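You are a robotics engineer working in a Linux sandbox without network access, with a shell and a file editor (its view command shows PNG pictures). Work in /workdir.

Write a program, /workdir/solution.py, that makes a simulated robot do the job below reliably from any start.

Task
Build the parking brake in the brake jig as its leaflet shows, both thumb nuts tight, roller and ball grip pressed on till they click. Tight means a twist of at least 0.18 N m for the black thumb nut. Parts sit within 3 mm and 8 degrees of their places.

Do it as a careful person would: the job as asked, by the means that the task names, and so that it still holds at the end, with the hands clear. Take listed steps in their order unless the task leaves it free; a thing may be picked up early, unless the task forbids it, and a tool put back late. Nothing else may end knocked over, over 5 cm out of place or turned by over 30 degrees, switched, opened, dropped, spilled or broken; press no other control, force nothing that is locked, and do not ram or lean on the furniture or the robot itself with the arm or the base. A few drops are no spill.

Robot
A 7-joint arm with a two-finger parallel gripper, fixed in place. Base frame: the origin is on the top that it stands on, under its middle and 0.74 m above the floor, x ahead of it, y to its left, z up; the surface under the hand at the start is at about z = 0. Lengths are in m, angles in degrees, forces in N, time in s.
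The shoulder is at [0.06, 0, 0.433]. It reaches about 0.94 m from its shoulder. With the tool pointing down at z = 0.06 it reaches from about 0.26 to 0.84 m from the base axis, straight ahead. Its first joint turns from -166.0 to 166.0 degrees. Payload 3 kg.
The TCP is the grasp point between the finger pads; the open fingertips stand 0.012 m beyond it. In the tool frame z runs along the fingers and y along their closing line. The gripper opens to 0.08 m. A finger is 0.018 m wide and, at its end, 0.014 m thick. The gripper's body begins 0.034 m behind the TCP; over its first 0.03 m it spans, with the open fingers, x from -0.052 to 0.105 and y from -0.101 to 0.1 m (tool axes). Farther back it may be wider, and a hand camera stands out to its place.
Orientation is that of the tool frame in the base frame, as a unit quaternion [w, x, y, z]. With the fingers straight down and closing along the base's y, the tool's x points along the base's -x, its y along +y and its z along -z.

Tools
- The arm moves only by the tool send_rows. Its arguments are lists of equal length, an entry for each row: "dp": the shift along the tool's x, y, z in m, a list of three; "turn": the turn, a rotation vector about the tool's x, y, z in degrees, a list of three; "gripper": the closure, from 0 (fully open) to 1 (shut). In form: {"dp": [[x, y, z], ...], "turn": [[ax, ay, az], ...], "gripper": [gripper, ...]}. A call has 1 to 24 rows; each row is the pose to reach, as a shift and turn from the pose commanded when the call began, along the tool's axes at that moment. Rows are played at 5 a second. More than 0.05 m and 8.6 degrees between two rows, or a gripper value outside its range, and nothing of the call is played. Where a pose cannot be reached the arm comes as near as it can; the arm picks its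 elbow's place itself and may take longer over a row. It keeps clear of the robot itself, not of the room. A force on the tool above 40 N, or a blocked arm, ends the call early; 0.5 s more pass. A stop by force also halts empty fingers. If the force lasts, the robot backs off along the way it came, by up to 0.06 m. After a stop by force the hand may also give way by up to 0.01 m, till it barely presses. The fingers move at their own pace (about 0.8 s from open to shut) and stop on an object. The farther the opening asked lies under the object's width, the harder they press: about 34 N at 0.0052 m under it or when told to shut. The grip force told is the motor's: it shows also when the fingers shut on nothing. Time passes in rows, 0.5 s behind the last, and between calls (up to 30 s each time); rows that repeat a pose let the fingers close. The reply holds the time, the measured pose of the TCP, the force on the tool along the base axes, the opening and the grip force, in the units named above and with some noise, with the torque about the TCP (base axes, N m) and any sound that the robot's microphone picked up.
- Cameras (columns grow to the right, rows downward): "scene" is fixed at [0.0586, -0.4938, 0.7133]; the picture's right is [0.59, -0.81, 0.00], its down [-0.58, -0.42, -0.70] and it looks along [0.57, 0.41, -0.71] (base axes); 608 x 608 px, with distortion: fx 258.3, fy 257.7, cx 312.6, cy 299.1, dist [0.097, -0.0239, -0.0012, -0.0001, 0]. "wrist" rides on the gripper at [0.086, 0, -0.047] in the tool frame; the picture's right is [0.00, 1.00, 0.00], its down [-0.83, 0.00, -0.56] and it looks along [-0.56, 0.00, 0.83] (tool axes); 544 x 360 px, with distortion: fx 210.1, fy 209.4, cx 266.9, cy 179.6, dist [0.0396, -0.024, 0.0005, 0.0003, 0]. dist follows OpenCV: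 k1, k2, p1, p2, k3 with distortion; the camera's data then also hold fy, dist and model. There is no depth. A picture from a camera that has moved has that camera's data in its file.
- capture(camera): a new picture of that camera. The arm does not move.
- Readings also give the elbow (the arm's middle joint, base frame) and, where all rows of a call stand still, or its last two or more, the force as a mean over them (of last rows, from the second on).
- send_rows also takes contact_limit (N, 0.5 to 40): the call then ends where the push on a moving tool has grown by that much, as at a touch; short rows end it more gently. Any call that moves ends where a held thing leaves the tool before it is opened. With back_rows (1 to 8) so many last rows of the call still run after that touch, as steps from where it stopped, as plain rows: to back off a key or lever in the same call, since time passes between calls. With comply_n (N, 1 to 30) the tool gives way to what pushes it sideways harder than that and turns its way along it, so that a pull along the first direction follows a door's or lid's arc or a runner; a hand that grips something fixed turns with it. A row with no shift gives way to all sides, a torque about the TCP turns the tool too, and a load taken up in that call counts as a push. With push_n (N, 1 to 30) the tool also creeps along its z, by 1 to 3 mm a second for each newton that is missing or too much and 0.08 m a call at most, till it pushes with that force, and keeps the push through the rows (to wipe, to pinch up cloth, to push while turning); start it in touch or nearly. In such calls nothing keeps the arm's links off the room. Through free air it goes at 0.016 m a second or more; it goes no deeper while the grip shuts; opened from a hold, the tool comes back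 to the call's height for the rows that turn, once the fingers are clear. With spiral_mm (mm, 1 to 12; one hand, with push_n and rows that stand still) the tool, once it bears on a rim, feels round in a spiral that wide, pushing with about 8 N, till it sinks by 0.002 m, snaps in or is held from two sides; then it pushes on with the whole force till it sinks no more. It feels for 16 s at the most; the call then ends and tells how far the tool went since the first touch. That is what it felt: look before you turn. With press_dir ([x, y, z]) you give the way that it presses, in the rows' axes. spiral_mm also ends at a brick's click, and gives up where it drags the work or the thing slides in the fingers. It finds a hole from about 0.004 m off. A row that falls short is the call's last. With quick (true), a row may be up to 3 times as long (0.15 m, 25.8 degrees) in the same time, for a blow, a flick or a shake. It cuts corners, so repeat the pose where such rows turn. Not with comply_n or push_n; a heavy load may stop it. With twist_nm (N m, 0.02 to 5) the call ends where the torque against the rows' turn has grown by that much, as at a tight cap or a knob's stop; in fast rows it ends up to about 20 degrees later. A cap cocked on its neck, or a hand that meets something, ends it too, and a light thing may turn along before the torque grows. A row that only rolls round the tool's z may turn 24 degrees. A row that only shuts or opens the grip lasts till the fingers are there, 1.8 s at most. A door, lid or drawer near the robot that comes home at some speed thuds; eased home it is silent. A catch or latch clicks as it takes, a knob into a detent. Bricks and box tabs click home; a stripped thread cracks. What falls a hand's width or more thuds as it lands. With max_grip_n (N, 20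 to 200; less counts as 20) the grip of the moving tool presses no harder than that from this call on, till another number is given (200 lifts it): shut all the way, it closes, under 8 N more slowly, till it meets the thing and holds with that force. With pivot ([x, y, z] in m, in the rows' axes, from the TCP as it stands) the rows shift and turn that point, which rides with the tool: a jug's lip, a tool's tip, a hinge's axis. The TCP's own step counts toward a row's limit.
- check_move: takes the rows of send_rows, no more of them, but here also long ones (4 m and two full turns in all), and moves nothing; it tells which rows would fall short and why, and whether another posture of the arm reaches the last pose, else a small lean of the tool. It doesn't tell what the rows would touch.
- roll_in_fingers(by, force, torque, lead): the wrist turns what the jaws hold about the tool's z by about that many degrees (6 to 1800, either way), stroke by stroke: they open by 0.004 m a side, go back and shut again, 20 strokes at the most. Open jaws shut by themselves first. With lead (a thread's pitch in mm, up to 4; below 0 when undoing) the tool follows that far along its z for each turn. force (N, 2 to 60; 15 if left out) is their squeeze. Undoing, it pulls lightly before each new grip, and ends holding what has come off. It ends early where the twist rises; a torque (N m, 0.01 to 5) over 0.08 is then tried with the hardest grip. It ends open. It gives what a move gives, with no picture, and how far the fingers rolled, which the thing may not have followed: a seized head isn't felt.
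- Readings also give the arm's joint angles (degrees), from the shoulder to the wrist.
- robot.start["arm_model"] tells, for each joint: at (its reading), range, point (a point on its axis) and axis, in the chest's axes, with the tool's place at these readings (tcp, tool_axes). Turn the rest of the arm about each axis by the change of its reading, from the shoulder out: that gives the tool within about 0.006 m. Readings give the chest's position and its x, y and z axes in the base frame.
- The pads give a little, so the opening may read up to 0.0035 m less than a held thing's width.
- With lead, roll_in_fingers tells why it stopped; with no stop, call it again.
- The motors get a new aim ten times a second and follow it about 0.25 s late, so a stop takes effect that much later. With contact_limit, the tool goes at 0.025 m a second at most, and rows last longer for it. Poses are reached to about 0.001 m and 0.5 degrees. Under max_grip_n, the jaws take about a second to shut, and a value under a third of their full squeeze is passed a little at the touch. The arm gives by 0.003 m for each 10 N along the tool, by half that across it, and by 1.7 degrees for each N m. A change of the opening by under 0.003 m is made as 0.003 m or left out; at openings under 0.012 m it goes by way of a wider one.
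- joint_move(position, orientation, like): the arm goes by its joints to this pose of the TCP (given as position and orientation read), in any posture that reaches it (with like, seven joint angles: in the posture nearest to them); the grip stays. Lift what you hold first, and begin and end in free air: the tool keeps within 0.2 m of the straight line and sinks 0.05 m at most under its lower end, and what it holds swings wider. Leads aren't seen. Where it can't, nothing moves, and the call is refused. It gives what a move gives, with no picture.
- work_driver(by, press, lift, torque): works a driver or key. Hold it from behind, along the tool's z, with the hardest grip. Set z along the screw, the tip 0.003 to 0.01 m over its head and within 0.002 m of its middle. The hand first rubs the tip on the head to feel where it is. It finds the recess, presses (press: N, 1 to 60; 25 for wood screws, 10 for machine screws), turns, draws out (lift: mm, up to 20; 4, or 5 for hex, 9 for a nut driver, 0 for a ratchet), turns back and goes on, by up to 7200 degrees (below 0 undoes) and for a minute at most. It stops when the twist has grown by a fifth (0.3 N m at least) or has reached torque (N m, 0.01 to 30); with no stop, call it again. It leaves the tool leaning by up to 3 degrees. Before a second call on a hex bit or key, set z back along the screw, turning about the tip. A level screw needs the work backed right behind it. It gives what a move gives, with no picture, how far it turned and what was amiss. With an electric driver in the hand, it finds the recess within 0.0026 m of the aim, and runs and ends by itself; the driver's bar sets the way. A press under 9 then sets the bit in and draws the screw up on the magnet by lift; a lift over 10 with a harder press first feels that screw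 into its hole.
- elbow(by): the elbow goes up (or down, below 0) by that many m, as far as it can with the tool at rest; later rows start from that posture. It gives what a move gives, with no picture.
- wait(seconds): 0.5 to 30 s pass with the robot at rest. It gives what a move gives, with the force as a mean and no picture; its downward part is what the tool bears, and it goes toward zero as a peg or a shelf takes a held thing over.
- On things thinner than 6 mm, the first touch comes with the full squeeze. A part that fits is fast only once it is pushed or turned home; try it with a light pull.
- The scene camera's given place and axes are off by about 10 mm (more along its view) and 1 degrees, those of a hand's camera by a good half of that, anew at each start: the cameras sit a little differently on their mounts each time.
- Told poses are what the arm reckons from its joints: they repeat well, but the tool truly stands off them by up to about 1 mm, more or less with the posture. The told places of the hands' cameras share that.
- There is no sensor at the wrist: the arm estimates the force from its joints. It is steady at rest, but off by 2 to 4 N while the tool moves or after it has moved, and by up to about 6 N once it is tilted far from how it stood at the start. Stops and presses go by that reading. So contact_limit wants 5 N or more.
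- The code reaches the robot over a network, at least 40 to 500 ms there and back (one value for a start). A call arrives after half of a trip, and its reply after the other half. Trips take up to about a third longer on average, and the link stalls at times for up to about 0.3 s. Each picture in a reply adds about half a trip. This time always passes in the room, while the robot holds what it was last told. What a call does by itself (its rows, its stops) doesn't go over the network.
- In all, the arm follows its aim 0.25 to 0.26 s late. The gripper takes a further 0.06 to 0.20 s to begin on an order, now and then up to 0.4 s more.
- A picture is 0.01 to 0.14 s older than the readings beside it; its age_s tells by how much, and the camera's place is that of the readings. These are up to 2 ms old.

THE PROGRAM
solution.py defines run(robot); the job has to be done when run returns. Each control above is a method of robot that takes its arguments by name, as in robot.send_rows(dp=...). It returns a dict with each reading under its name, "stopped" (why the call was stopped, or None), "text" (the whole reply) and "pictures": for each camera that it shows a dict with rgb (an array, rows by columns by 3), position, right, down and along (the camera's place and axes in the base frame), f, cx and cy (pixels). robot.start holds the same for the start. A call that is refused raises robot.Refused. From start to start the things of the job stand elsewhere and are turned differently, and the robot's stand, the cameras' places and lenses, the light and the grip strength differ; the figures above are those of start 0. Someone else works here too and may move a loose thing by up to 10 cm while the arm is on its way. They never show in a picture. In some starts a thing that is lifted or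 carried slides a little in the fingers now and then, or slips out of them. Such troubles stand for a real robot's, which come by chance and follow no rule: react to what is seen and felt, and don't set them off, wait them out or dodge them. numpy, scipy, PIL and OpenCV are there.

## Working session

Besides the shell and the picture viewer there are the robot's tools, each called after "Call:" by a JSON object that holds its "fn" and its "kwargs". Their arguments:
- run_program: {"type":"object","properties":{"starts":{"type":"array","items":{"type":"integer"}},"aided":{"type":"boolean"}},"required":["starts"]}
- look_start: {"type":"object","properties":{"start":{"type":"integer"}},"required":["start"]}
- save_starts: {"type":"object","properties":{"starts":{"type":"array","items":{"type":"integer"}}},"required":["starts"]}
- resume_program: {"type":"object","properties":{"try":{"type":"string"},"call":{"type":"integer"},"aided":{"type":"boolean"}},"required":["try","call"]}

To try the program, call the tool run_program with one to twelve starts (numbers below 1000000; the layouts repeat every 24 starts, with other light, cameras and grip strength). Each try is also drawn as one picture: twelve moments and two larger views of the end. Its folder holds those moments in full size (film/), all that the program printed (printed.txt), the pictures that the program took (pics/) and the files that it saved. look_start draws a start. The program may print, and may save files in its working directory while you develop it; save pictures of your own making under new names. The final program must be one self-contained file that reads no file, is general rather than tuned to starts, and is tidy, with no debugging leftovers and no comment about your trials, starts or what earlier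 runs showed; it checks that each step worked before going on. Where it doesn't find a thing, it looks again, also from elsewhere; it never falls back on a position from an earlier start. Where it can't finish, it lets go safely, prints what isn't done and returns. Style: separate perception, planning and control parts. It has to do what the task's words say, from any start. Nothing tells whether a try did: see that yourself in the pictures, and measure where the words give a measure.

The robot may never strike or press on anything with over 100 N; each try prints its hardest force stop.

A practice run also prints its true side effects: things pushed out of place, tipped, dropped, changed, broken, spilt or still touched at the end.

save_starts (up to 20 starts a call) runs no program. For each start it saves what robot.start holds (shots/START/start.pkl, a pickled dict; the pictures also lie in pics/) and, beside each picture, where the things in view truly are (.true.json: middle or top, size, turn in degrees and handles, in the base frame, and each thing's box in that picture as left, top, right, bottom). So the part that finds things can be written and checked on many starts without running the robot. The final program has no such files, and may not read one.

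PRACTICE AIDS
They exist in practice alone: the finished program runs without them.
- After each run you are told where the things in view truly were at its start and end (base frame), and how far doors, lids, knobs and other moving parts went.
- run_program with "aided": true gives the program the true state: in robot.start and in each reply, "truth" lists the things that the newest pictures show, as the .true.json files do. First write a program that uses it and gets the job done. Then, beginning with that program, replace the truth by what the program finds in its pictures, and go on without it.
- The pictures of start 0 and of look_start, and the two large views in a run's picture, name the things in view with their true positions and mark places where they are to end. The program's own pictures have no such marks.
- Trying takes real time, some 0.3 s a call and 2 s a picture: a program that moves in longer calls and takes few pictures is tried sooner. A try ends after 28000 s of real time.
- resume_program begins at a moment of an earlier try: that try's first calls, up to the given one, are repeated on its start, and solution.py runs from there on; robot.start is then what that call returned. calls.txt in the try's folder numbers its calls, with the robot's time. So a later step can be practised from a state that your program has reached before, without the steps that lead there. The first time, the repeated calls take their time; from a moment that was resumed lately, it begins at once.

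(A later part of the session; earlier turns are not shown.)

```bash
cd /workdir; cat src/c1_views.py src/c3_world.py src/c4_checks.py
```

```text
# ======================================================================================================================
# Perception: pictures, colours and edges
# ======================================================================================================================

def ramp(value, none, full):
    return np.clip((value - none) / (full - none), 0, 1)


def bench_colour(rgb):
    """The colour of the blue-grey bench, against which all other colours are judged."""
    pixels = cv2.GaussianBlur(rgb.astype(np.float32), (0, 0), 1.5)[::2, ::2].reshape(-1, 3) + 4
    blueness = np.log(pixels[:, 2] / pixels[:, 0])
    plain = (np.abs(np.log(pixels[:, 1] ** 2 / (pixels[:, 0] * pixels[:, 2]))) < 0.25) & (pixels[:, 1] > 35)
    counts, edges = np.histogram(blueness[plain], 120, (-0.3, 0.9))
    counts = np.convolve(counts, np.ones(5), 'same')
    bluest = np.flatnonzero(counts > 0.25 * counts.max())[-1]
    peak = edges[max(0, bluest - 8) + counts[max(0, bluest - 8):].argmax()]
    return np.median(pixels[plain & (np.abs(blueness - peak) < 0.04)], 0)


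# How much a pixel looks like each material, from its blueness, greenness and lightness (logarithms; bench = 0).
MATERIALS = {
    'bench': lambda b, g, v: ramp(np.abs(b), 0.16, 0.08) * ramp(np.abs(g), 0.12, 0.06),
    'wood': lambda b, g, v: ramp(np.abs(b + 0.7), 0.3, 0.16) * ramp(np.abs(g - 0.05), 0.14, 0.08),
    'green': lambda b, g, v: ramp(g, 0.07, 0.15) * ramp(np.abs(b + 0.13), 0.4, 0.25),
    'blue': lambda b, g, v: ramp(b, 0.15, 0.4) * ramp(g, 0.25, 0.1),
    'red': lambda b, g, v: ramp(g - 0.1 * b, -0.03, -0.15) * ramp(b, -0.4, -0.7),
    'orange': lambda b, g, v: ramp(b, -0.9, -1.2) * ramp(g - 0.1 * b, -0.15, -0.03),
    'black': lambda b, g, v: ramp(np.abs(b + 0.25) - 0.4 * ramp(v, -0.8, -1.7), 0.24, 0.13)
    * ramp(g - 0.2 * ramp(v, -1.6, -2.6), 0.13, 0.06) * ramp(v, 0.3, -0.2),
    'grey': lambda b, g, v: ramp(np.abs(b + 0.29), 0.23, 0.13) * ramp(np.abs(g), 0.12, 0.06) * ramp(v, -1.1, -0.7)}


class View:
    """One picture with its camera."""

    def __init__(self, picture, bench, mounting=np.eye(4)):
        self.rgb, self.bench = picture['rgb'], bench
        axes = Rotation.from_matrix(np.c_[picture['right'], picture['down'], picture['along']]).as_matrix()
        self.told = pose(picture['position'], axes)
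        self.pose, self.tool = self.told @ mounting, self.told @ inverse(CAMERA)
        self.focal = np.array([picture['f'], picture['fy']])
        self.centre = np.array([picture['cx'], picture['cy']]) - 0.5
        self.distortion = np.array(picture['dist'], float)
        self.image = cv2.GaussianBlur(self.rgb.astype(np.float32), (0, 0), 0.6)
        self.hand = []
        self._likeness = {}

    @property
    def eye(self):
        return self.pose[:3, 3]

    def likeness(self, material):
        if material not in self._likeness:
            logs = np.log((self.image + 4) / self.bench.astype(np.float32))
            blueness, greenness = logs[..., 2] - logs[..., 0], logs[..., 1] - (logs[..., 0] + logs[..., 2]) / 2
            self._likeness[material] = MATERIALS[material](blueness, greenness, logs.mean(2)).astype(np.float32)
        return self._likeness[material]

    def project(self, points):
        """Pixels of points, and which of them lie inside the picture."""
        local = apply(inverse(self.pose), points)
        flat = local[..., :2] / np.maximum(local[..., 2:], 5 * MM)
        x, y = flat[..., 0], flat[..., 1]
        k1, k2, p1, p2, k3 = self.distortion
        r2 = np.minimum(x * x + y * y, 3.0)
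        bent = flat * (1 + r2 * (k1 + r2 * (k2 + r2 * k3)))[..., None]
        bent += np.stack([2 * p1 * x * y + p2 * (r2 + 2 * x * x), p1 * (r2 + 2 * y * y) + 2 * p2 * x * y], -1)
        pixels = bent * self.focal + self.centre
        size = np.array(self.rgb.shape[1::-1])
        return pixels, (local[..., 2] > 0.02) & np.all((pixels > 3) & (pixels < size - 4), -1)

    def pixel_rates(self, points):
        """How the pixels of points move with them (n x 2 x 3)."""
        local = apply(inverse(self.pose), points)
        rates = self.pose[:3, :2].T[None] - (local[:, :2] / local[:, 2:])[:, :, None] * self.pose[:3, 2]
        return rates * (self.focal / local[:, 2:])[:, :, None]

    def sees(self, points, others=()):
        """Which points lie in the picture and are hidden neither by the fingers nor by the other things."""
        shown = self.project(points)[1]
        for body, frame in itertools.chain(self.hand, others):
            back = inverse(frame)
            if shown.any() and body.may_block(apply(back, points), apply(back, self.eye)):
                shown[shown] = ~body.blocks(apply(back, points[shown]), apply(back, self.eye))
        return shown


def sample(image, pixels):
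    """Image values at a grid of pixels."""
    return cv2.remap(image, pixels.astype(np.float32), None, cv2.INTER_LINEAR, borderMode=cv2.BORDER_REPLICATE)


class Outline:
    """The edges that a body shows in one view, to be matched with the picture's edges."""

    def __init__(self, view, body, frame, others=(), most=400):
        index, contour, outward, stride = body.outline(apply(inverse(frame), view.eye), frame[2, :3], most)
        shown = view.sees(apply(frame, body.edge_points[index]), others)
        self.shown = body.edge_lengths[index] @ shown / body.edge_lengths[index].sum()
        self.view, self.contour, self.outward, index = view, contour[shown], outward[shown], index[shown]
        self.points, self.tangents = body.edge_points[index], body.edge_tangents[index]
        self.materials, self.rim = body.edge_material[index], body.edge_is_rim[index]
        self.lengths = body.edge_lengths[index] * stride

    def match(self, frame, reach):
        """Per sample: its place, its pixel rate across the edge, the offset to the edge seen, a weight, its length."""
        if not len(self.points):
            return np.zeros((0, 3)), np.zeros((0, 3)), np.zeros(0), np.zeros(0), np.zeros(0)
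        view, points = self.view, apply(frame, self.points)
        pixels, rates = view.project(points)[0], view.pixel_rates(points)
        along = np.einsum('nij,nj->ni', rates, self.tangents @ frame[:3, :3].T)
        lengths, along = np.linalg.norm(along, axis=1) * self.lengths, unit(along)
        across = np.c_[along[:, 1], -along[:, 0]]
        across *= np.where(np.einsum('ni,nij,nj->n', across, rates, self.outward @ frame[:3, :3].T) < 0, -1, 1)[:, None]
        steps = np.arange(-np.ceil(5 * reach) - 4, np.ceil(5 * reach) + 7) * 0.5
        grid = pixels[:, None] + steps[:, None] * across[:, None]
        colours = sample(view.image, grid + 0.6 * along[:, None]) + sample(view.image, grid - 0.6 * along[:, None])
        contrast = np.linalg.norm(colours[:, 2:] - colours[:, :-2], axis=2)[:, 2:-4] * (50 / view.bench[1])
        likeness = np.zeros(grid.shape[:2], np.float32)
        for material in set(self.materials):
            rows = self.materials == material
            likeness[rows] = sample(view.likeness(material), grid[rows])
        inside, outside, steps = likeness[:, :-8], likeness[:, 8:], steps[3:-5]
        fits = np.where(self.contour[:, None], inside * (1 - 0.7 * outside), 0.35 * np.maximum(inside, outside)) + 0.02
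        before, middle, after = contrast[:, :-2], contrast[:, 1:-1], contrast[:, 2:]
        strength = ((middle > before) & (middle >= after)) * fits[:, 1:-1] * middle ** 2 / (middle ** 2 + 7 ** 2)
        best = np.arange(len(points)), (strength * np.exp(-0.5 * (steps[1:-1] / reach) ** 2)).argmax(1)
        bend = np.minimum(before[best] - 2 * middle[best] + after[best], -1e-6)
        offsets = steps[1:-1][best[1]] + np.clip(0.25 * (before[best] - after[best]) / bend, -0.3, 0.3)
        weights = lengths * strength[best] / (1 + (offsets / (0.8 * reach)) ** 2)
        return points, np.einsum('ni,nij->nj', across, rates), offsets, weights, lengths


def motion_rates(points, rates, centre):
    """How the samples' offsets change with a shift of their body and its turn about centre."""
    return np.c_[rates, np.cross(points - centre, rates)]


class Fit:
    """The rigid motion that lays the edges of a group of (body, pose) on the pictures' edges.

    slack tells how far the group may shift along the axes and turn about them (m, radians), and play how far each
    view may be off sideways. Outlines may also swell by a fraction of a pixel, so that a thing's apparent size doesn't
    count for more than it can. share is the part of the edges that the pictures bear out, and shown the number
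    of whole outlines that this rests on."""

    def __init__(self, group, views, others=(), slack=(0.01,) * 3 + (0.4,) * 3, reaches=(3, 2, 2, 1.5, 1, 1),
                 axes=np.eye(3), centre=None, play=0.7 * MM, most=300):
        self.group, self.views, self.others, self.most = group, views, list(others), most
        self.centre = apply(group[0][1], group[0][0].centre) if centre is None else centre
        basis = np.eye(7 + 2 * len(views))
        basis[:3, :3] = basis[3:6, 3:6] = axes
        self.stiffness = basis @ np.diag(1 / np.square([*slack, 0.15] + [play, play] * len(views))) @ basis.T
        self.motion, self.moved, self.outlines, self.drawn_at = np.eye(4), np.zeros(len(basis)), [], None
        for reach in reaches:
            self._step(reach)
        self.pose = self.motion @ group[0][1]
        sums = sum((np.array([weights.sum(), lengths @ np.where(outline.contour, 1, 0.35), outline.shown / len(group)])
                    for _, outline, (*_, weights, lengths) in self._matches(1.2)), np.zeros(3))
        self.share, self.shown = sums[0] / max(sums[1], 1e-9), sums[2]

    def _matches(self, reach):
        now = self.motion @ pose(self.centre)
        if self.drawn_at is None or apart(now, self.drawn_at)[0] > 2 * MM or apart(now, self.drawn_at)[1] > 2:
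            things, self.drawn_at = [(body, self.motion @ frame) for body, frame in self.group], now
            self.outlines = [[Outline(view, *thing, things[:k] + things[k + 1:] + self.others, self.most)
                              for k, thing in enumerate(things)] for view in self.views]
        for k, view in enumerate(self.views):
            own = slice(7 + 2 * k, 9 + 2 * k)
            motion = shifted(self.motion, view.pose[:3, :2] @ self.moved[own])
            for outline, (_, frame) in zip(self.outlines[k], self.group):
                yield own, outline, outline.match(motion @ frame, reach)

    def _step(self, reach):
        centre = apply(self.motion, self.centre)
        normal, pull = self.stiffness.copy(), -self.stiffness @ self.moved
        for own, outline, (points, rates, offsets, weights, _) in self._matches(reach):
            jacobian = np.zeros((len(points), len(pull)))
            jacobian[:, :7] = np.c_[motion_rates(points, rates, centre), outline.contour | outline.rim]
            jacobian[:, own] = rates @ outline.view.pose[:3, :2]
            normal += jacobian.T @ (jacobian * weights[:, None]) / reach
            pull += jacobian.T @ (weights * (offsets - jacobian[:, 6] * self.moved[6])) / reach
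        step = np.linalg.solve(normal, pull)
        self.motion, self.moved = nudged(self.motion, step[:6], centre), self.moved + step


def calibrate(views, jig, mounting, reaches, seen_at=()):
    """The jig's pose and the true seat of the hand camera (as a change of its told pose), from views of the jig.
    seen_at may tell roughly where each view by itself puts the jig."""
    count, moved = len(views), np.zeros(12 + 6 * len(views))
    jig = flat_pose(*jig[:2, 3], 0, yaw_of(jig))
    for k, frame in enumerate(seen_at):
        moved[12 + 6 * k:15 + 6 * k] = jig[:3, 3] - frame[:3, 3]
    for reach in reaches:
        play = np.array([0.3 * MM] * 3 + [0.0005] * 3) * (1 if reach < 1.6 else 3 * reach)
        slack = np.r_[[0.008] * 3, [0.02] * 3, 0.02, 0.02, 0.15 * MM, 0.0005, 0.0005, 0.2, np.tile(play, count)]
        normal, pull = np.diag(slack ** -2), -moved * slack ** -2
        for k, view in enumerate(views):
            own = slice(12 + 6 * k, 18 + 6 * k)
            view.pose = nudged(view.told @ mounting, moved[own], jig[:3, 3])
            points, rates, offsets, weights, _ = Outline(view, JIG, jig).match(jig, reach)
            jacobian = np.zeros((len(points), len(moved)))
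            jacobian[:, :6] = -motion_rates(points, rates, view.eye) @ np.kron(np.eye(2), view.pose[:3, :3])
            jacobian[:, 6:12] = motion_rates(points, rates, jig[:3, 3])
            jacobian[:, own] = -jacobian[:, 6:12]
            normal += jacobian.T @ (jacobian * weights[:, None])
            pull += jacobian.T @ (weights * offsets)
        step = np.linalg.solve(normal, pull)
        moved += step
        mounting, jig = mounting @ nudged(np.eye(4), step[:6], np.zeros(3)), nudged(jig, step[6:12], jig[:3, 3])
    for view in views:
        view.pose = view.told @ mounting
    return jig, mounting


class Thing:
    """One thing in the scene, as last seen. Its pose is None while it is lost."""

    def __init__(self, name):
        self.name, self.kind, self.pose = name, KINDS[name], None

    @property
    def body(self):
        return self.kind.body

    @property
    def centre(self):
        return apply(self.pose, self.body.centre)


class World:
    """What is known of the scene."""
    PART_NAMES = ('link', 'cover', 'collar', 'collar', 'lever', 'ball grip', 'bush', 'bush', 'mount', 'roller',
                  'thumb nut', 'thumb nut', 'shoe arm')

    def __init__(self):
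        self.jig, self.leaflet = Thing('jig'), Thing('leaflet')
        self.boards = [Thing('first board'), Thing('second board')]
        self.parts, self.seats = [Thing(name) for name in self.PART_NAMES], leaflet_steps(self.jig)

    def shapes(self, without=()):
        """All known things as (body, pose)."""
        things = [self.jig, self.leaflet] + self.boards + self.parts
        shapes = [(thing.body, thing.pose) for thing in things if thing.pose is not None and thing not in without]
        return shapes + [(STAND, np.eye(4))] + ([] if self.jig.pose is None else [(FIXTURES, self.jig.pose)])

    def assembly(self):
        return [self.jig] + [seat.part for seat in self.seats if seat.part]

    def loose(self):
        return [part for part in self.parts if part not in self.assembly() and part.pose is not None]

    def lying_on(self, part):
        """The loose parts that reach over this one."""
        def covers(other):
            points = apply(other.pose, other.body.surface)
            points = points[np.linalg.norm((points - part.centre)[:, :2], axis=1) < part.body.radius]
            return any(np.any(part.body.distance(apply(inverse(part.pose), points - drop * EZ)) < -1 * MM)
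                       for drop in np.arange(5, 30, 4) * MM)
        return [other for other in self.loose() if other is not part and covers(other)]

    def on_jig(self):
        """The loose parts that reach over the jig's plate."""
        return [part for part in self.loose()
                if JIG_PLATE.distance(apply(inverse(self.jig.pose) @ part.pose, part.body.surface) * (1, 1, 0)
                                      + 7 * MM * EZ).min() < 0]


# ======================================================================================================================
# Perception: checks on things that are known already
# ======================================================================================================================

def has_gone(part, views, known):
    """Whether the views show the part's place, and nothing of its colour there."""
    points, shares = apply(part.pose, part.kind.inside), []
    for view in views:
        shown = view.sees(points, known)
        if shown.mean() > 0.6 and np.linalg.norm(view.eye - part.centre) < 0.36:
            shares.append(sample(view.likeness(part.kind.material), view.project(points[shown])[0][None]).mean())
    return bool(shares) and max(shares) < 0.2


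def bore_signs(frame, views, known):
    """For the roller's foot and its top: how much darker the end's middle is than its rim, or None if it isn't seen."""
    circle, signs = np.array([turn(EZ, angle) @ EX for angle in range(0, 360, 15)]), []
    for height, outward in ((0, -frame[:3, 2]), (ROLLER.corners[:, 2].max(), frame[:3, 2])):
        middle, rim = (apply(frame, np.vstack([circle * r * MM + height * EZ for r in radii])) for radii in ((1, 2.5), (7.2, 8.6)))
        seen = [view for view in views if angle_between(view.eye - middle[0], outward) < 56
                and np.linalg.norm(view.eye - middle[0]) < 0.26 and view.sees(middle, known).all()]
        greys = [[np.median(sample(view.image.mean(2), view.project(points)[0][None])) + 2 for points in (rim, middle)]
                 for view in seen]
        signs.append(max(np.log(light / dark) for light, dark in greys) if greys else None)
    return signs


def bare_bench(views, jig):
    """Points in front of the jig round which the views show nothing but the bench."""
    cell = 0.01
    grid = np.stack(np.meshgrid(np.arange(-0.55, 0.5, cell), np.arange(-0.42, -0.07, cell)), -1)
    points = apply(jig, np.dstack([grid, np.zeros(grid.shape[:2])])) * (1, 1, 0)
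    bare = np.pad(Evidence(views, 'bench')(points) > 0.5, 1).astype(np.uint8)
    room = cv2.distanceTransform(bare, cv2.DIST_L2, 3)[1:-1, 1:-1] * cell
    return points[(room > 0.035) & (grid[..., 1] > -0.33)]


def register(view, things, others):
    """Corrects a view's pose by things that stand fast, the arm's reckoning being a little off. Gives the motion from
    where things are to where the arm reckons them."""
    motion = Fit([(thing.body, thing.pose) for thing in things], [view], others,
                 (1.5 * MM, 1.5 * MM, 0.8 * MM, 0.005, 0.005, 0.015), play=0.01 * MM).motion
    view.pose = inverse(motion) @ view.pose
    return motion


def seen_in_place(body, frame, views, others, play, yaws=(0,)):
    """The pose of a part that lies level and may have shifted by about play, or turned by one of the yaws."""
    fits = [Fit([(body, frame @ flat_pose(0, 0, 0, yaw))], views, others,
                (play, play, 1e-6, 1e-6, 1e-6, play / 0.04), play=0.2 * MM) for yaw in yaws]
    return max(fits, key=lambda fit: fit.share * (1.08 if fit is fits[0] else 1)).pose


def sits_at(kind, goal, views, others):
    """Whether the views show a part at its goal. A round one is on its pin or not at all: only its height is open."""
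    slack = (0.05 * MM, 0.05 * MM, 3 * MM, 1e-4, 1e-4, 1e-4) if kind.round else (5 * MM,) * 3 + (0.2,) * 3
    fit = Fit([(kind.body, goal)], views, others, slack, play=0.2 * MM)
    distance, angle = apart(fit.pose, goal)
    return fit.share * min(1, 2 * fit.shown) > 0.21 and distance < 2.8 * MM and angle < 6


def follow_assembly(world, views, others, disturbed):
    """Notes where the built parts sit now. The mount and its two arms have some play; the others ride on them."""
    seats = [seat for seat in world.seats if seat.part]
    for seat, offset in [(seat, inverse(seat.pose) @ seat.part.pose) for seat in seats]:
        part = seat.part
        part.pose = seat.pose @ offset
        if part.name in ('mount', 'lever', 'shoe arm'):
            rest = [(thing.body, thing.pose) for thing in world.assembly() if thing is not part] + others
            yaws = (0, -3, 3, 6, 9) if disturbed and part.name == 'mount' and len(seats) < 6 else (0,)
            part.pose = seen_in_place(part.body, part.pose, views, rest, (1 if disturbed else 0.4) * MM, yaws)


def seen_in_hand(kind, view, held_at):
    """The fit of a part between the fingers, and whether it has swung there. One view can't tell a slide along the
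    fingers from one across them; it is taken for the first, as the part's weight pulls that way."""
    def best(slides, swings, slack):
        starts = [view.tool @ nudged(held_at, np.r_[x * MM, 0, z * MM, 0, swing, 0], 0.003 * EZ)
                  for x, z in slides for swing in swings]
        return max((Fit([(kind.body, start)], [view], (), slack, axes=view.tool[:3, :3],
                        centre=apply(view.tool, 0.003 * EZ), play=0.01 * MM) for start in starts), key=lambda fit: fit.share)

    def outdoes(fit, other):
        pixels = [view.project(apply(frame, kind.skin))[0] for frame in (fit.pose, other.pose)]
        return fit.share > 1.15 * other.share + 0.02 and np.linalg.norm(pixels[0] - pixels[1], axis=1).max() > 3.5

    tight = (0.1 * MM, 0.5 * MM, 1.5 * MM) + (0.1 * kind.body.radius,) * 3
    stayed, slid = best([(0, 0)], [0], tight), best([(0, z) for z in (-3, 3, 6, 9)], [0], tight)
    swung = best([(0, 0), (0, 5), (-4, 0), (4, 2)], (-0.25, -0.08, 0.08, 0.25), (3 * MM, 1 * MM, 3 * MM, 0.02, 0.08, 0.02))
    straight = slid if outdoes(slid, stayed) else stayed
    return (swung, True) if outdoes(swung, straight) else (straight, False)
```

```bash
cd /workdir; cat src/c2_search.py dev/trace.py dev/e7.py dev/e8.py dev/res.py dev/mk.sh
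```

```text
# ======================================================================================================================
# Perception: finding things
# ======================================================================================================================

FLAT_SLACK = (0.01, 0.01, 1e-6, 1e-6, 1e-6, 0.1)


def near_things(things, point, reach):
    return [(body, frame) for body, frame in things
            if np.linalg.norm(apply(frame, body.centre) - point) < body.radius + reach]


def open_pixels(view, things):
    """A mask of the pixels that none of the solids (solid, pose) covers."""
    mask = np.ones(view.rgb.shape[:2], np.uint8)
    for solid, frame in things + [(solid, frame) for body, frame in view.hand for solid in body.solids]:
        corners = apply(frame, solid.surface(0) if solid.large else solid.corners)
        corners = corners[(corners - view.eye) @ view.pose[:3, 2] > 0.02]
        if len(corners) > 2:
            hull = cv2.convexHull(np.round(view.project(corners)[0]).astype(np.int32))
            cv2.fillConvexPoly(mask, hull, 0)
            cv2.polylines(mask, [hull], True, 0, 2)
    return mask


class Evidence:
    """From 0 to 1: how well several views agree that points lie in something of one material."""

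    def __init__(self, views, material, known=()):
        alike = [(solid, frame) for body, frame in known for solid in body.solids
                 if solid.material in (material, None) or body is LEAFLET]
        self.layers = [(view, np.dstack([np.log(0.1 + 0.9 * view.likeness(material)), np.ones(view.rgb.shape[:2])])
                        .astype(np.float32) * open_pixels(view, alike)[..., None]) for view in views]

    def __call__(self, points):
        total = np.zeros(points.shape[:-1] + (2,), np.float32)
        for view, layer in self.layers:
            pixels, shown = view.project(points)
            total += shown[..., None] * sample(layer, pixels)
        return np.exp(total[..., 0] / np.maximum(total[..., 1], 1)) * (total[..., 1] > min(2, len(self.layers)) - 0.5)


class Volume(Grid):
    """The evidence for a material in the cells round a place, and the room that known things take up there."""
    HEIGHT = 0.085

    def __init__(self, views, material, known, middle, half, cell):
        super().__init__(np.r_[middle[:2] - half, -1.5 * cell], np.r_[middle[:2] + half, self.HEIGHT], cell)
        self.depth = self.points[..., 2].copy()
        for body, frame in known:
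            for solid in body.solids:
                corners = (apply(frame, solid.corners) - self.low) / cell
                cells = tuple(slice(max(0, int(low) - 2), max(0, int(high) + 4))
                              for low, high in zip(corners.min(0), corners.max(0)))
                self.depth[cells] = np.minimum(self.depth[cells], solid.distance(apply(inverse(frame), self.points[cells])))
        self.evidence = Evidence(views, material)(self.points.reshape(self.shape[0], -1, 3)).reshape(self.shape)
        self.evidence[self.depth < 0] = -0.3
        self.tops = np.where(self.depth < cell, self.points[..., 2] - np.maximum(self.depth, 0), 0).max(2)

    def clearance(self, points):
        """How far sets of points are above what could bear them."""
        return (points[..., 2] - self.tops[self.cells(points)[:2]]).min(-1)

    def rays(self, views, count, steps=7):
        """For some pixels that show the material, points along their rays where the other views allow it."""
        points, rays = self.points[(self.evidence > 0.55) & (self.depth > 1.5 * MM)], [np.zeros((0, steps, 3))]
        for view in views if len(points) else ():
            pixels, ranges = view.project(points)[0], np.linalg.norm(points - view.eye, axis=1)
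            bins = np.floor(pixels / (1.3 * self.cell * view.focal / ranges.mean())) @ (1, 1e4)
            order = np.lexsort((ranges, bins))
            _, first, sizes = np.unique(bins[order], return_index=True, return_counts=True)
            rays.append(points[order[first[:, None] + (np.outer(sizes - 1, np.linspace(0, 1, steps)) + 0.5).astype(int)]])
        rays = np.concatenate(rays)
        return rays[np.random.default_rng(1).permutation(len(rays))[:count]]


def placed(points, centres, rotations):
    return centres[:, None] + points @ rotations.transpose(0, 2, 1)


def climb(kind, rate, centres, rotations, spread, rounds, brood):
    """Better and better poses, bred from the best of those given; the best distinct ones with their rates."""
    random, marks = np.random.default_rng(1), np.eye(3)[2:] if kind.round else np.eye(3)[::2]
    for count in range(rounds):
        rates = np.concatenate([rate(centres[k:k + 1000], rotations[k:k + 1000]) for k in range(0, len(centres), 1000)])
        traits = np.c_[centres / 0.01, (marks @ rotations.transpose(0, 2, 1)).reshape(len(rates), -1) / 0.5]
        best, rest = [], np.argsort(-rates)[:2000]
        while len(rest) and len(best) < max(6, 40 * 0.7 ** count):
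            best.append(rest[0])
            rest = rest[np.linalg.norm(traits[rest] - traits[rest[0]], axis=1) > 1]
        if count == rounds - 1:
            return [(rates[k], pose(centres[k] - rotations[k] @ kind.body.centre, rotations[k])) for k in best]
        parents = np.resize(best, brood)
        steps = random.normal(size=(brood, 6)) * spread * 0.75 ** count
        steps[:len(best)] = 0
        centres = centres[parents] + steps[:, :3]
        rotations = Rotation.from_rotvec(steps[:, 3:]).as_matrix() @ rotations[parents]


def find_flat(kind, views, known, frame, xs, ys, yaws, tries=1500):
    """A thing that stands level in a region of the frame's plane, with its score."""
    def rate(centres, rotations):
        inside, outside = (evidence(placed(probes - kind.body.centre, centres, rotations)).mean(1)
                           for probes in (kind.inside, kind.outside))
        return inside - outside

    evidence = Evidence(views, kind.material, known)
    x, y, yaw = np.random.default_rng(1).uniform(*np.transpose([xs, ys, yaws]), (tries, 3)).T
    rotations = frame[:3, :3] @ Rotation.from_rotvec(np.outer(yaw, EZ), degrees=True).as_matrix()
    centres = apply(frame, np.c_[x, y, 0 * x]) + rotations @ kind.body.centre
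    return climb(kind, rate, centres, rotations, (0.012, 0.012, 0, 0, 0, 0.08), 8, 300)[0]


def find_seeds(kind, views, known, frame, xs, ys, count):
    """The likeliest places of a part in a region of the frame's plane, with their scores."""
    cell = max(2 * MM, np.sqrt(np.ptp(xs) * np.ptp(ys) / 40000))
    grid = np.stack(np.meshgrid(np.arange(*xs, cell), np.arange(*ys, cell)), -1)
    points = np.stack([apply(frame, np.dstack([grid, np.full(grid.shape[:2], z * MM)])) for z in (5, 12, 20, 28, 36)])
    levels = Evidence(views, kind.material, known)(points.reshape(-1, grid.shape[1], 3)) ** 2
    size, seeds = min(kind.body.radius / 2.2, 0.014) / cell, []
    levels = np.stack([cv2.GaussianBlur(level, (0, 0), size) - 0.7 * cv2.GaussianBlur(level, (0, 0), 3 * size)
                       for level in levels.reshape(points.shape[:3])])
    levels[:, STAND.distance(points[0] * (1, 1, 0) + 0.09 * EZ) < 0] = 0
    while len(seeds) < count and levels.max() > 0.06:
        seeds.append((levels.max(), points[np.unravel_index(levels.argmax(), levels.shape)]))
        levels[:, np.linalg.norm(points[0, ..., :2] - seeds[-1][1][:2], axis=2) < 0.8 * kind.body.radius + 0.006] = 0
    return seeds


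def best_views(views, known, point, count):
    """Views that show the point from close by and from directions well apart."""
    around = point + 0.012 * np.array([EX, -EX, EY, -EY, EZ])
    large = [(body, frame) for body, frame in known if body in (STAND, FIXTURES, LEAFLET)]
    rest, chosen = [view for view in views if view.sees(around, large).all()], []
    while rest and len(chosen) < count:
        chosen.append(min(rest, key=lambda view: np.linalg.norm(view.eye - point) * (
            1 + ramp(angle_between(point - view.eye, view.pose[:3, 2]), 30, 60)
            + sum(ramp(angle_between(view.eye - point, other.eye - point), 25, 0) for other in chosen))))
        rest.remove(chosen[-1])
    return chosen


class Sighting:
    """A part's pose fitted to the edges. Its worth is mostly the fit's share, and a little its being a usual pose."""

    def __init__(self, kind, frame, views, known, level=False):
        centre = apply(frame, kind.body.centre)
        if level:
            frame = nudged(frame, np.r_[0, 0, 0, np.radians(turn_vector(align(frame[:3, 2], EZ)))], centre)
        fit = Fit([(kind.body, frame)], views, near_things(known, centre, 0.1),
                  (0.005,) * 3 + ((1e-6, 1e-6, 0.2) if level else (0.2,) * 3), most=200)
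        sunk = -apply(fit.pose, kind.body.corners)[:, 2].min()
        self.pose = fit.pose
        self.worth = fit.share * min(1, fit.shown) * ramp(sunk, 8 * MM, 2 * MM) * (1.07 if level else 1)


def settle(kind, frame, views, known):
    """A free fit of a part and, if it lies nearly level, a level one."""
    free = Sighting(kind, frame, views, known)
    nearly_level = angle_between(free.pose[:3, 2], EZ) * kind.body.radius < 0.5
    return [free, Sighting(kind, free.pose, views, known, True)] if nearly_level else [free]


class PoseSearch:
    """Finds the pose of a part round a seed: first one that lies within what the views show of its colour and covers
    that, then one that fits the edges as well."""

    def __init__(self, kind, views, known, seed):
        self.kind, self.known, self.seed, self.random = kind, known, seed, np.random.default_rng(1)
        self.views, radius = best_views(views, known, seed, 5), kind.body.radius
        self.volume = Volume(self.views, kind.material, near_things(known, seed, 2 * radius + 0.02), seed,
                             1.8 * radius + 0.008, np.clip(radius / 18, 1.2 * MM, 2.2 * MM))
        self.rays = self.volume.rays(self.views, 200)

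    def fill(self, centres, rotations):
        kind, volume = self.kind, self.volume
        inside, skin = (placed(probes - kind.body.centre, centres, rotations) for probes in (kind.inside, kind.skin))
        lean = np.abs(np.arccos(np.clip(rotations[:, 2, 2], -1, 1)) - np.arccos(kind.rest[2, 2]))
        return (volume.evidence[volume.cells(inside)].mean(1) - 0.1 * ramp(volume.clearance(skin), 1 * MM, 8 * MM)
                - 0.06 * ramp(lean, 0, 0.8))

    def rate(self, centres, rotations):
        local = (self.rays.reshape(-1, 3) - centres[:, None]).astype(np.float32) @ rotations.astype(np.float32)
        misses = self.kind.distances[self.kind.grid.cells(local + self.kind.body.centre.astype(np.float32))]
        cover = ramp(misses.reshape(len(centres), len(self.rays), -1).min(2), 3 * MM, 0).mean(1)
        return (self.fill(centres, rotations) + cover) / 2

    def rough_poses(self, leans, tries):
        """Good poses with their rates, bred from ones that lean from the part's rest by about so many radians."""
        kind, volume, random = self.kind, self.volume, self.random
        odds = np.maximum(volume.evidence, 0.01) ** 4 * (np.linalg.norm(volume.points - self.seed, axis=-1) < 0.02)
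        anchors = volume.points.reshape(-1, 3)[random.choice(odds.size, tries, p=odds.ravel() / odds.sum())]
        spins = Rotation.from_rotvec(np.outer(random.uniform(0, 2 * np.pi, tries), EZ))
        tilts = Rotation.from_rotvec(random.normal(size=(tries, 3)) * np.resize(leans, tries)[:, None])
        rotations = (spins * tilts).as_matrix() @ kind.rest
        starts = kind.inside[random.integers(len(kind.inside), size=tries)] - kind.body.centre
        centres = anchors - np.einsum('nij,nj->ni', rotations, starts)
        kept, swing = np.argsort(-self.fill(centres, rotations))[:tries // 8], min(0.25, 0.004 / kind.body.radius + 0.06)
        spread = (0.003,) * 3 + (min(swing, max(leans)),) * 2 + (swing,)
        return climb(kind, self.rate, centres[kept], rotations[kept], spread, 9, tries // 30)

    def judged(self, frame):
        sightings = settle(self.kind, frame, self.views[:4], self.known)
        for sighting in sightings:
            where = apply(sighting.pose, self.kind.body.centre)[None], sighting.pose[None, :3, :3]
            sighting.score = sighting.worth * self.fill(*where)[0]
            sighting.merit = sighting.worth * max(0, self.rate(*where)[0]) ** 2
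        return sightings

    def best(self, *guesses):
        """The best sighting, or None. Poses that are likely already can be given as guesses."""
        if len(self.views) < 2 or len(self.rays) < 20:
            return None
        found = self.rough_poses([0], 6000)[:2] + self.rough_poses([0.1, 0.3, 1.5], 24000)
        good = [frame for rate, frame in found if rate >= max(rate for rate, _ in found) - 0.12]
        sightings = [sighting for frame in good + list(guesses) for sighting in self.judged(frame)]
        for _ in range(6):
            best = max(sightings, key=lambda sighting: sighting.merit)
            step = self.random.normal(size=6) * ((1.5 * MM,) * 3 + (min(0.2, 0.003 / self.kind.body.radius + 0.06),) * 3)
            if best.worth > 0.1:
                sightings += self.judged(nudged(best.pose, step, apply(best.pose, self.kind.body.centre)))
        return max(sightings, key=lambda sighting: sighting.merit)

    def confirm(self, frame):
        """The sighting of a part that is likely to be in this pose still, or None."""
        if len(self.views) > 1 and len(self.rays) >= 20:
            sighting = max(self.judged(frame), key=lambda sighting: sighting.merit)
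            if sighting.score > 0.45 and sighting.merit > 0.35 and apart(sighting.pose, frame)[0] < 2 * MM:
                return sighting
        return self.best(frame)


# ---------------------------------------------------------------- dev tracing
import pickle, time, base64, zlib
np.set_printoptions(suppress=True, linewidth=200, precision=2)
TN={'mount':'studded brake mount','bush':'flanged bronze bush','lever':'long blue brake lever','shoe arm':'silver shoe arm','link':'orange toggle link','collar':'white nylon collar','cover':'grey brake cover','thumb nut':'black thumb nut','roller':'fluted shoe roller','ball grip':'red ball grip','first board':'first brake kitting board','second board':'second brake kitting board','leaflet':'brake leaflet'}
import builtins
_TF=open('trace.txt','w'); BRIEF=[]
def print(*a):
    builtins.print(*a,file=_TF,flush=True); t=' '.join(map(str,a))
    if any(k in t for k in ('Trying again','Traceback','END','Not done','Done','Not sure','Gave up','could not','NO GRIP','MISSED','!!')): builtins.print(t[:1500])
class Spy:
    def __init__(s, robot, n=0):
        s.r, s.n, s.start, s.Refused, s.truth, s.loud = robot, n, robot.start, robot.Refused, {}, False
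    def __getattr__(s, name):
        def call(**a):
            s.n += 1
            try: r = getattr(s.r, name)(**a)
            except s.Refused as e:
                print(f"!! #{s.n} refused {name} {e} from {LOG['calls'][-1]['r'].get('joint angles')} to {np.round(a.get('like',0))}"); raise
            LOG['calls'].append(dict(n=s.n,name=name,a=a,r={k:v for k,v in r.items() if k not in ('pictures','truth')}))
            if name == 'capture': s.truth = r.get('truth') or []
            elif r.get('stopped') or s.loud or name == 'roll_in_fingers' or 'spiral_mm' in a or 'heard' in r['text']:
                extra = ' / '.join(l for l in r['text'].split('\n') if l.split(':')[0] not in ('time','position','orientation','force','moment','finger_gap','gripper_force','joint angles','elbow','chest position','chest axes','truth'))
                print(f"    #{s.n} {name} {({k:v for k,v in a.items() if k not in ('dp','turn','gripper','position','orientation','like','press_dir')})} p{np.array(r['position'])*1000} F{np.array(r['force'])} M{np.array(r['moment'])} gap{r['finger_gap']*1000:.1f} {extra.replace('the force on the tool changed by as much as was asked; the commanded pose now lies on the row','touch').replace("joints allow a turn about the tool's z of",'turn')[:400]}")
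            return r
        return call
def fmt(T): return f"{T[:3,3]*1000} rv{turn_vector(T[:3,:3]).round(1)}"
def state_of(job):
    S=job.station; w=job.world; things=[w.jig,w.leaflet]+w.boards+w.parts
    return dict(poses=[t.pose for t in things],seats=[w.parts.index(s.part) if s.part else None for s in w.seats],aim=job.arm.aim,askew=job.handler.askew,bench=S.bench,mounting=S.mounting,spots=S.spots,held=w.parts.index(S.held) if S.held else None,held_at=S.held_at,width=job.handler.width,closure=job.arm.closure)
def restore(job,d):
    S=job.station; w=job.world
    for t,p in zip([w.jig,w.leaflet]+w.boards+w.parts,d['poses']): t.pose=p
    for s,k in zip(w.seats,d['seats']): s.part=None if k is None else w.parts[k]
    job.arm.aim,job.handler.askew=d['aim'],d['askew']
    S.bench,S.mounting,S.spots,S.held_at,job.handler.width,job.arm.closure=d['bench'],d['mounting'],d['spots'],d['held_at'],d['width'],d['closure']
    S.held=None if d['held'] is None else w.parts[d['held']]
LOG=dict(views=[],states={},calls=[])
def traced(robot, n=0):
    spy=Spy(robot,n); job=Job(spy); S=job.station; tags=[]; g=globals()
    def wrap(obj,name,note=None,after=None,save=False):
        f=getattr(obj,name)
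        def w(*a,**k):
            label=f"{name} {' '.join(getattr(x,'name','') for x in a if hasattr(x,'name'))}"
            if save: LOG['states'][spy.n]=state_of(job)
            if note: print(f"{'  '*min(len(tags),1)}#{spy.n} t{S.arm.reading['time']:.0f} cpu{time.process_time():.0f} {label}")
            tags.append(label)
            try: r=f(*a,**k)
            finally: tags.pop()
            if after: after(r,*a)
            return r
        setattr(obj,name,w)
    def terr(part):
        ts=[t for t in spy.truth if t['name']==TN[part.name]]
        if not ts or part.pose is None: return ''
        t=min(ts,key=lambda t:np.linalg.norm(part.centre-t['centre'])); return f"err{(part.centre-t['centre'])*1000} tilt {angle_between(part.pose[:3,2],EZ):.0f}/{t['tilt']}"
    def on_view(v): LOG['views'].append(dict(n=spy.n,tags=list(tags),gap=S.arm.gap,tool=S.arm.tool,truth=spy.truth,state={k:x for k,x in state_of(job).items() if k!='spots'}))
    wrap(S,'view',after=on_view)
    wrap(S,'accept',after=lambda r,p,s: print(f"    {'saw' if r else 'MISSED'} {p.name} score {s.score if s else 0:.2f}/{s.merit if s else 0:.2f} {'' if not r else (apply(inverse(job.world.jig.pose),p.centre)*1000).round()} {terr(p)}"))
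    for n_ in ('take_stock','find_again'): wrap(S,n_,True)
    wrap(S,'inspect'); wrap(S,'tell_ends')
    wrap(job,'build_in',True,save=True); wrap(job,'recover',True)
    wrap(job,'check',after=lambda r,p,s: print(f"    built {p.name} {fmt(inverse(p.kind.likeness_near(s.pose,p.pose))@p.pose)} {terr(p)}"))
    H=job.handler
    wrap(H,'take',True,save=True); wrap(H,'put_aside',True,save=True); wrap(H,'put_on',True,save=True)
    wrap(H,'line_up'); wrap(H,'slide_on',after=lambda r,T,*a: print(f"    slide_on {r} off {(S.arm.tool[:3,3]-T[:3,3])*1000} F{S.arm.force}"))
    wrap(H.planner,'taking',after=lambda r,*a: print(f"    grip lean {lean_of(r[0].tool):.0f} ways {len(r[0].way)} w {r[1]*1000:.1f} cost {r[0].cost:.1f} q{r[0].joints.round()}" if r[0] else '    NO GRIP'))
    f0=g['seen_in_hand']
    def sih(kind,view,held_at):
        r,sw=f0(kind,view,held_at); d=inverse(view.tool)@r.pose; c=kind.body.centre
        print(f"    #{spy.n} in hand share {r.share:.2f} {'SWUNG ' if sw else ''}moved {(apply(d,c)-apply(held_at,c))*1000} rv{turn_vector(d[:3,:3]@held_at[:3,:3].T).round(1)} gap {S.arm.gap*1000:.1f}"); return r,sw
    g['seen_in_hand']=sih
    def on_follow(r,*a):
        J=job.world.jig.pose; offs=' '.join(f"{s.name[:5]}{(inverse(s.pose)@s.part.pose)[:2,3]*1000}{yaw_of(inverse(s.pose)@s.part.pose):.1f}" for s in job.world.seats if s.part and s.name in ('mount','lever','shoe arm'))
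        print(f"      view off {(apply(r,J[:3,3])-J[:3,3])*1000} rv{turn_vector(r[:3,:3])} {offs}")
    wrap(S,'follow',after=on_follow)
    wrap(H,'sight',after=lambda r,p: print(f"    sight {(apply(r[0],p.centre)-p.centre)*1000} {terr(p)}"))
    fs=g['sits_at']
    def sa(kind,goal,views,others):
        r=fs(kind,goal,views,others); fit=Fit([(kind.body,goal)],views,others,(0.05*MM,0.05*MM,3*MM,1e-4,1e-4,1e-4) if kind.round else (5*MM,)*3+(0.2,)*3,play=.2*MM)
        print(f"      sits {kind.name} {r} share {fit.share:.2f} shown {fit.shown:.1f} {fmt(inverse(goal)@fit.pose)}"); return r
    g['sits_at']=sa
    wrap(job,'look_over',True,save=True); wrap(H,'screw_on',True,save=True); wrap(H,'press_on',True,save=True)
    return job,spy
def finish():
    pickle.dump(LOG,open('log.pkl','wb')); print('!! cpu',round(time.process_time()))
_run=run
def run(robot):
    global Job
    job,spy=traced(robot); keep=Job; Job=lambda r: job
    try: _run(robot)
    except Exception:
        import traceback; print(traceback.format_exc()[-1500:])
    Job=keep; LOG['states'][spy.n]=state_of(job); print('END',spy.n,'t',job.arm.reading['time']); finish()
_run=run
def run(robot):
    global Job
    job,spy=traced(robot,CALL); restore(job,STATE); keep=Job; Job=lambda r: job
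    job.station.take_stock=lambda: True; f=job.build_in; job.build_in=lambda seat: seat.part or f(seat); job.home=np.array([35.2,-11,1.4,143.9,.4,47.2,36.4])
    try: _run(robot)
    except Exception:
        import traceback; print(traceback.format_exc()[-1500:])
    Job=keep; LOG['states'][spy.n]=state_of(job); print('END',spy.n,'t',job.arm.reading['time']); finish()
"""res.py TRY CALL main.py : solution.py that goes on from a saved state"""
import sys,pickle,base64,zlib,glob,subprocess
t,n,main=sys.argv[1:4]; G=pickle.load(open(f'/workdir/runs/{t}/log.pkl','rb')); st=G['states'][int(n)]
blob=base64.b64encode(zlib.compress(pickle.dumps(st))).decode()
open('/tmp/state.py','w').write(f'\nSTATE=pickle.loads(zlib.decompress(base64.b64decode("{blob}")))\nCALL={n}\n')
subprocess.run(['/workdir/dev/mk.sh','dev/trace.py','/tmp/state.py',main])
#!/bin/bash
# mk.sh main.py : build solution.py from src + a dev main
cd /workdir; cat src/*.py "$@" > solution.py; python3 -c "import ast;ast.parse(open('solution.py').read())"
```

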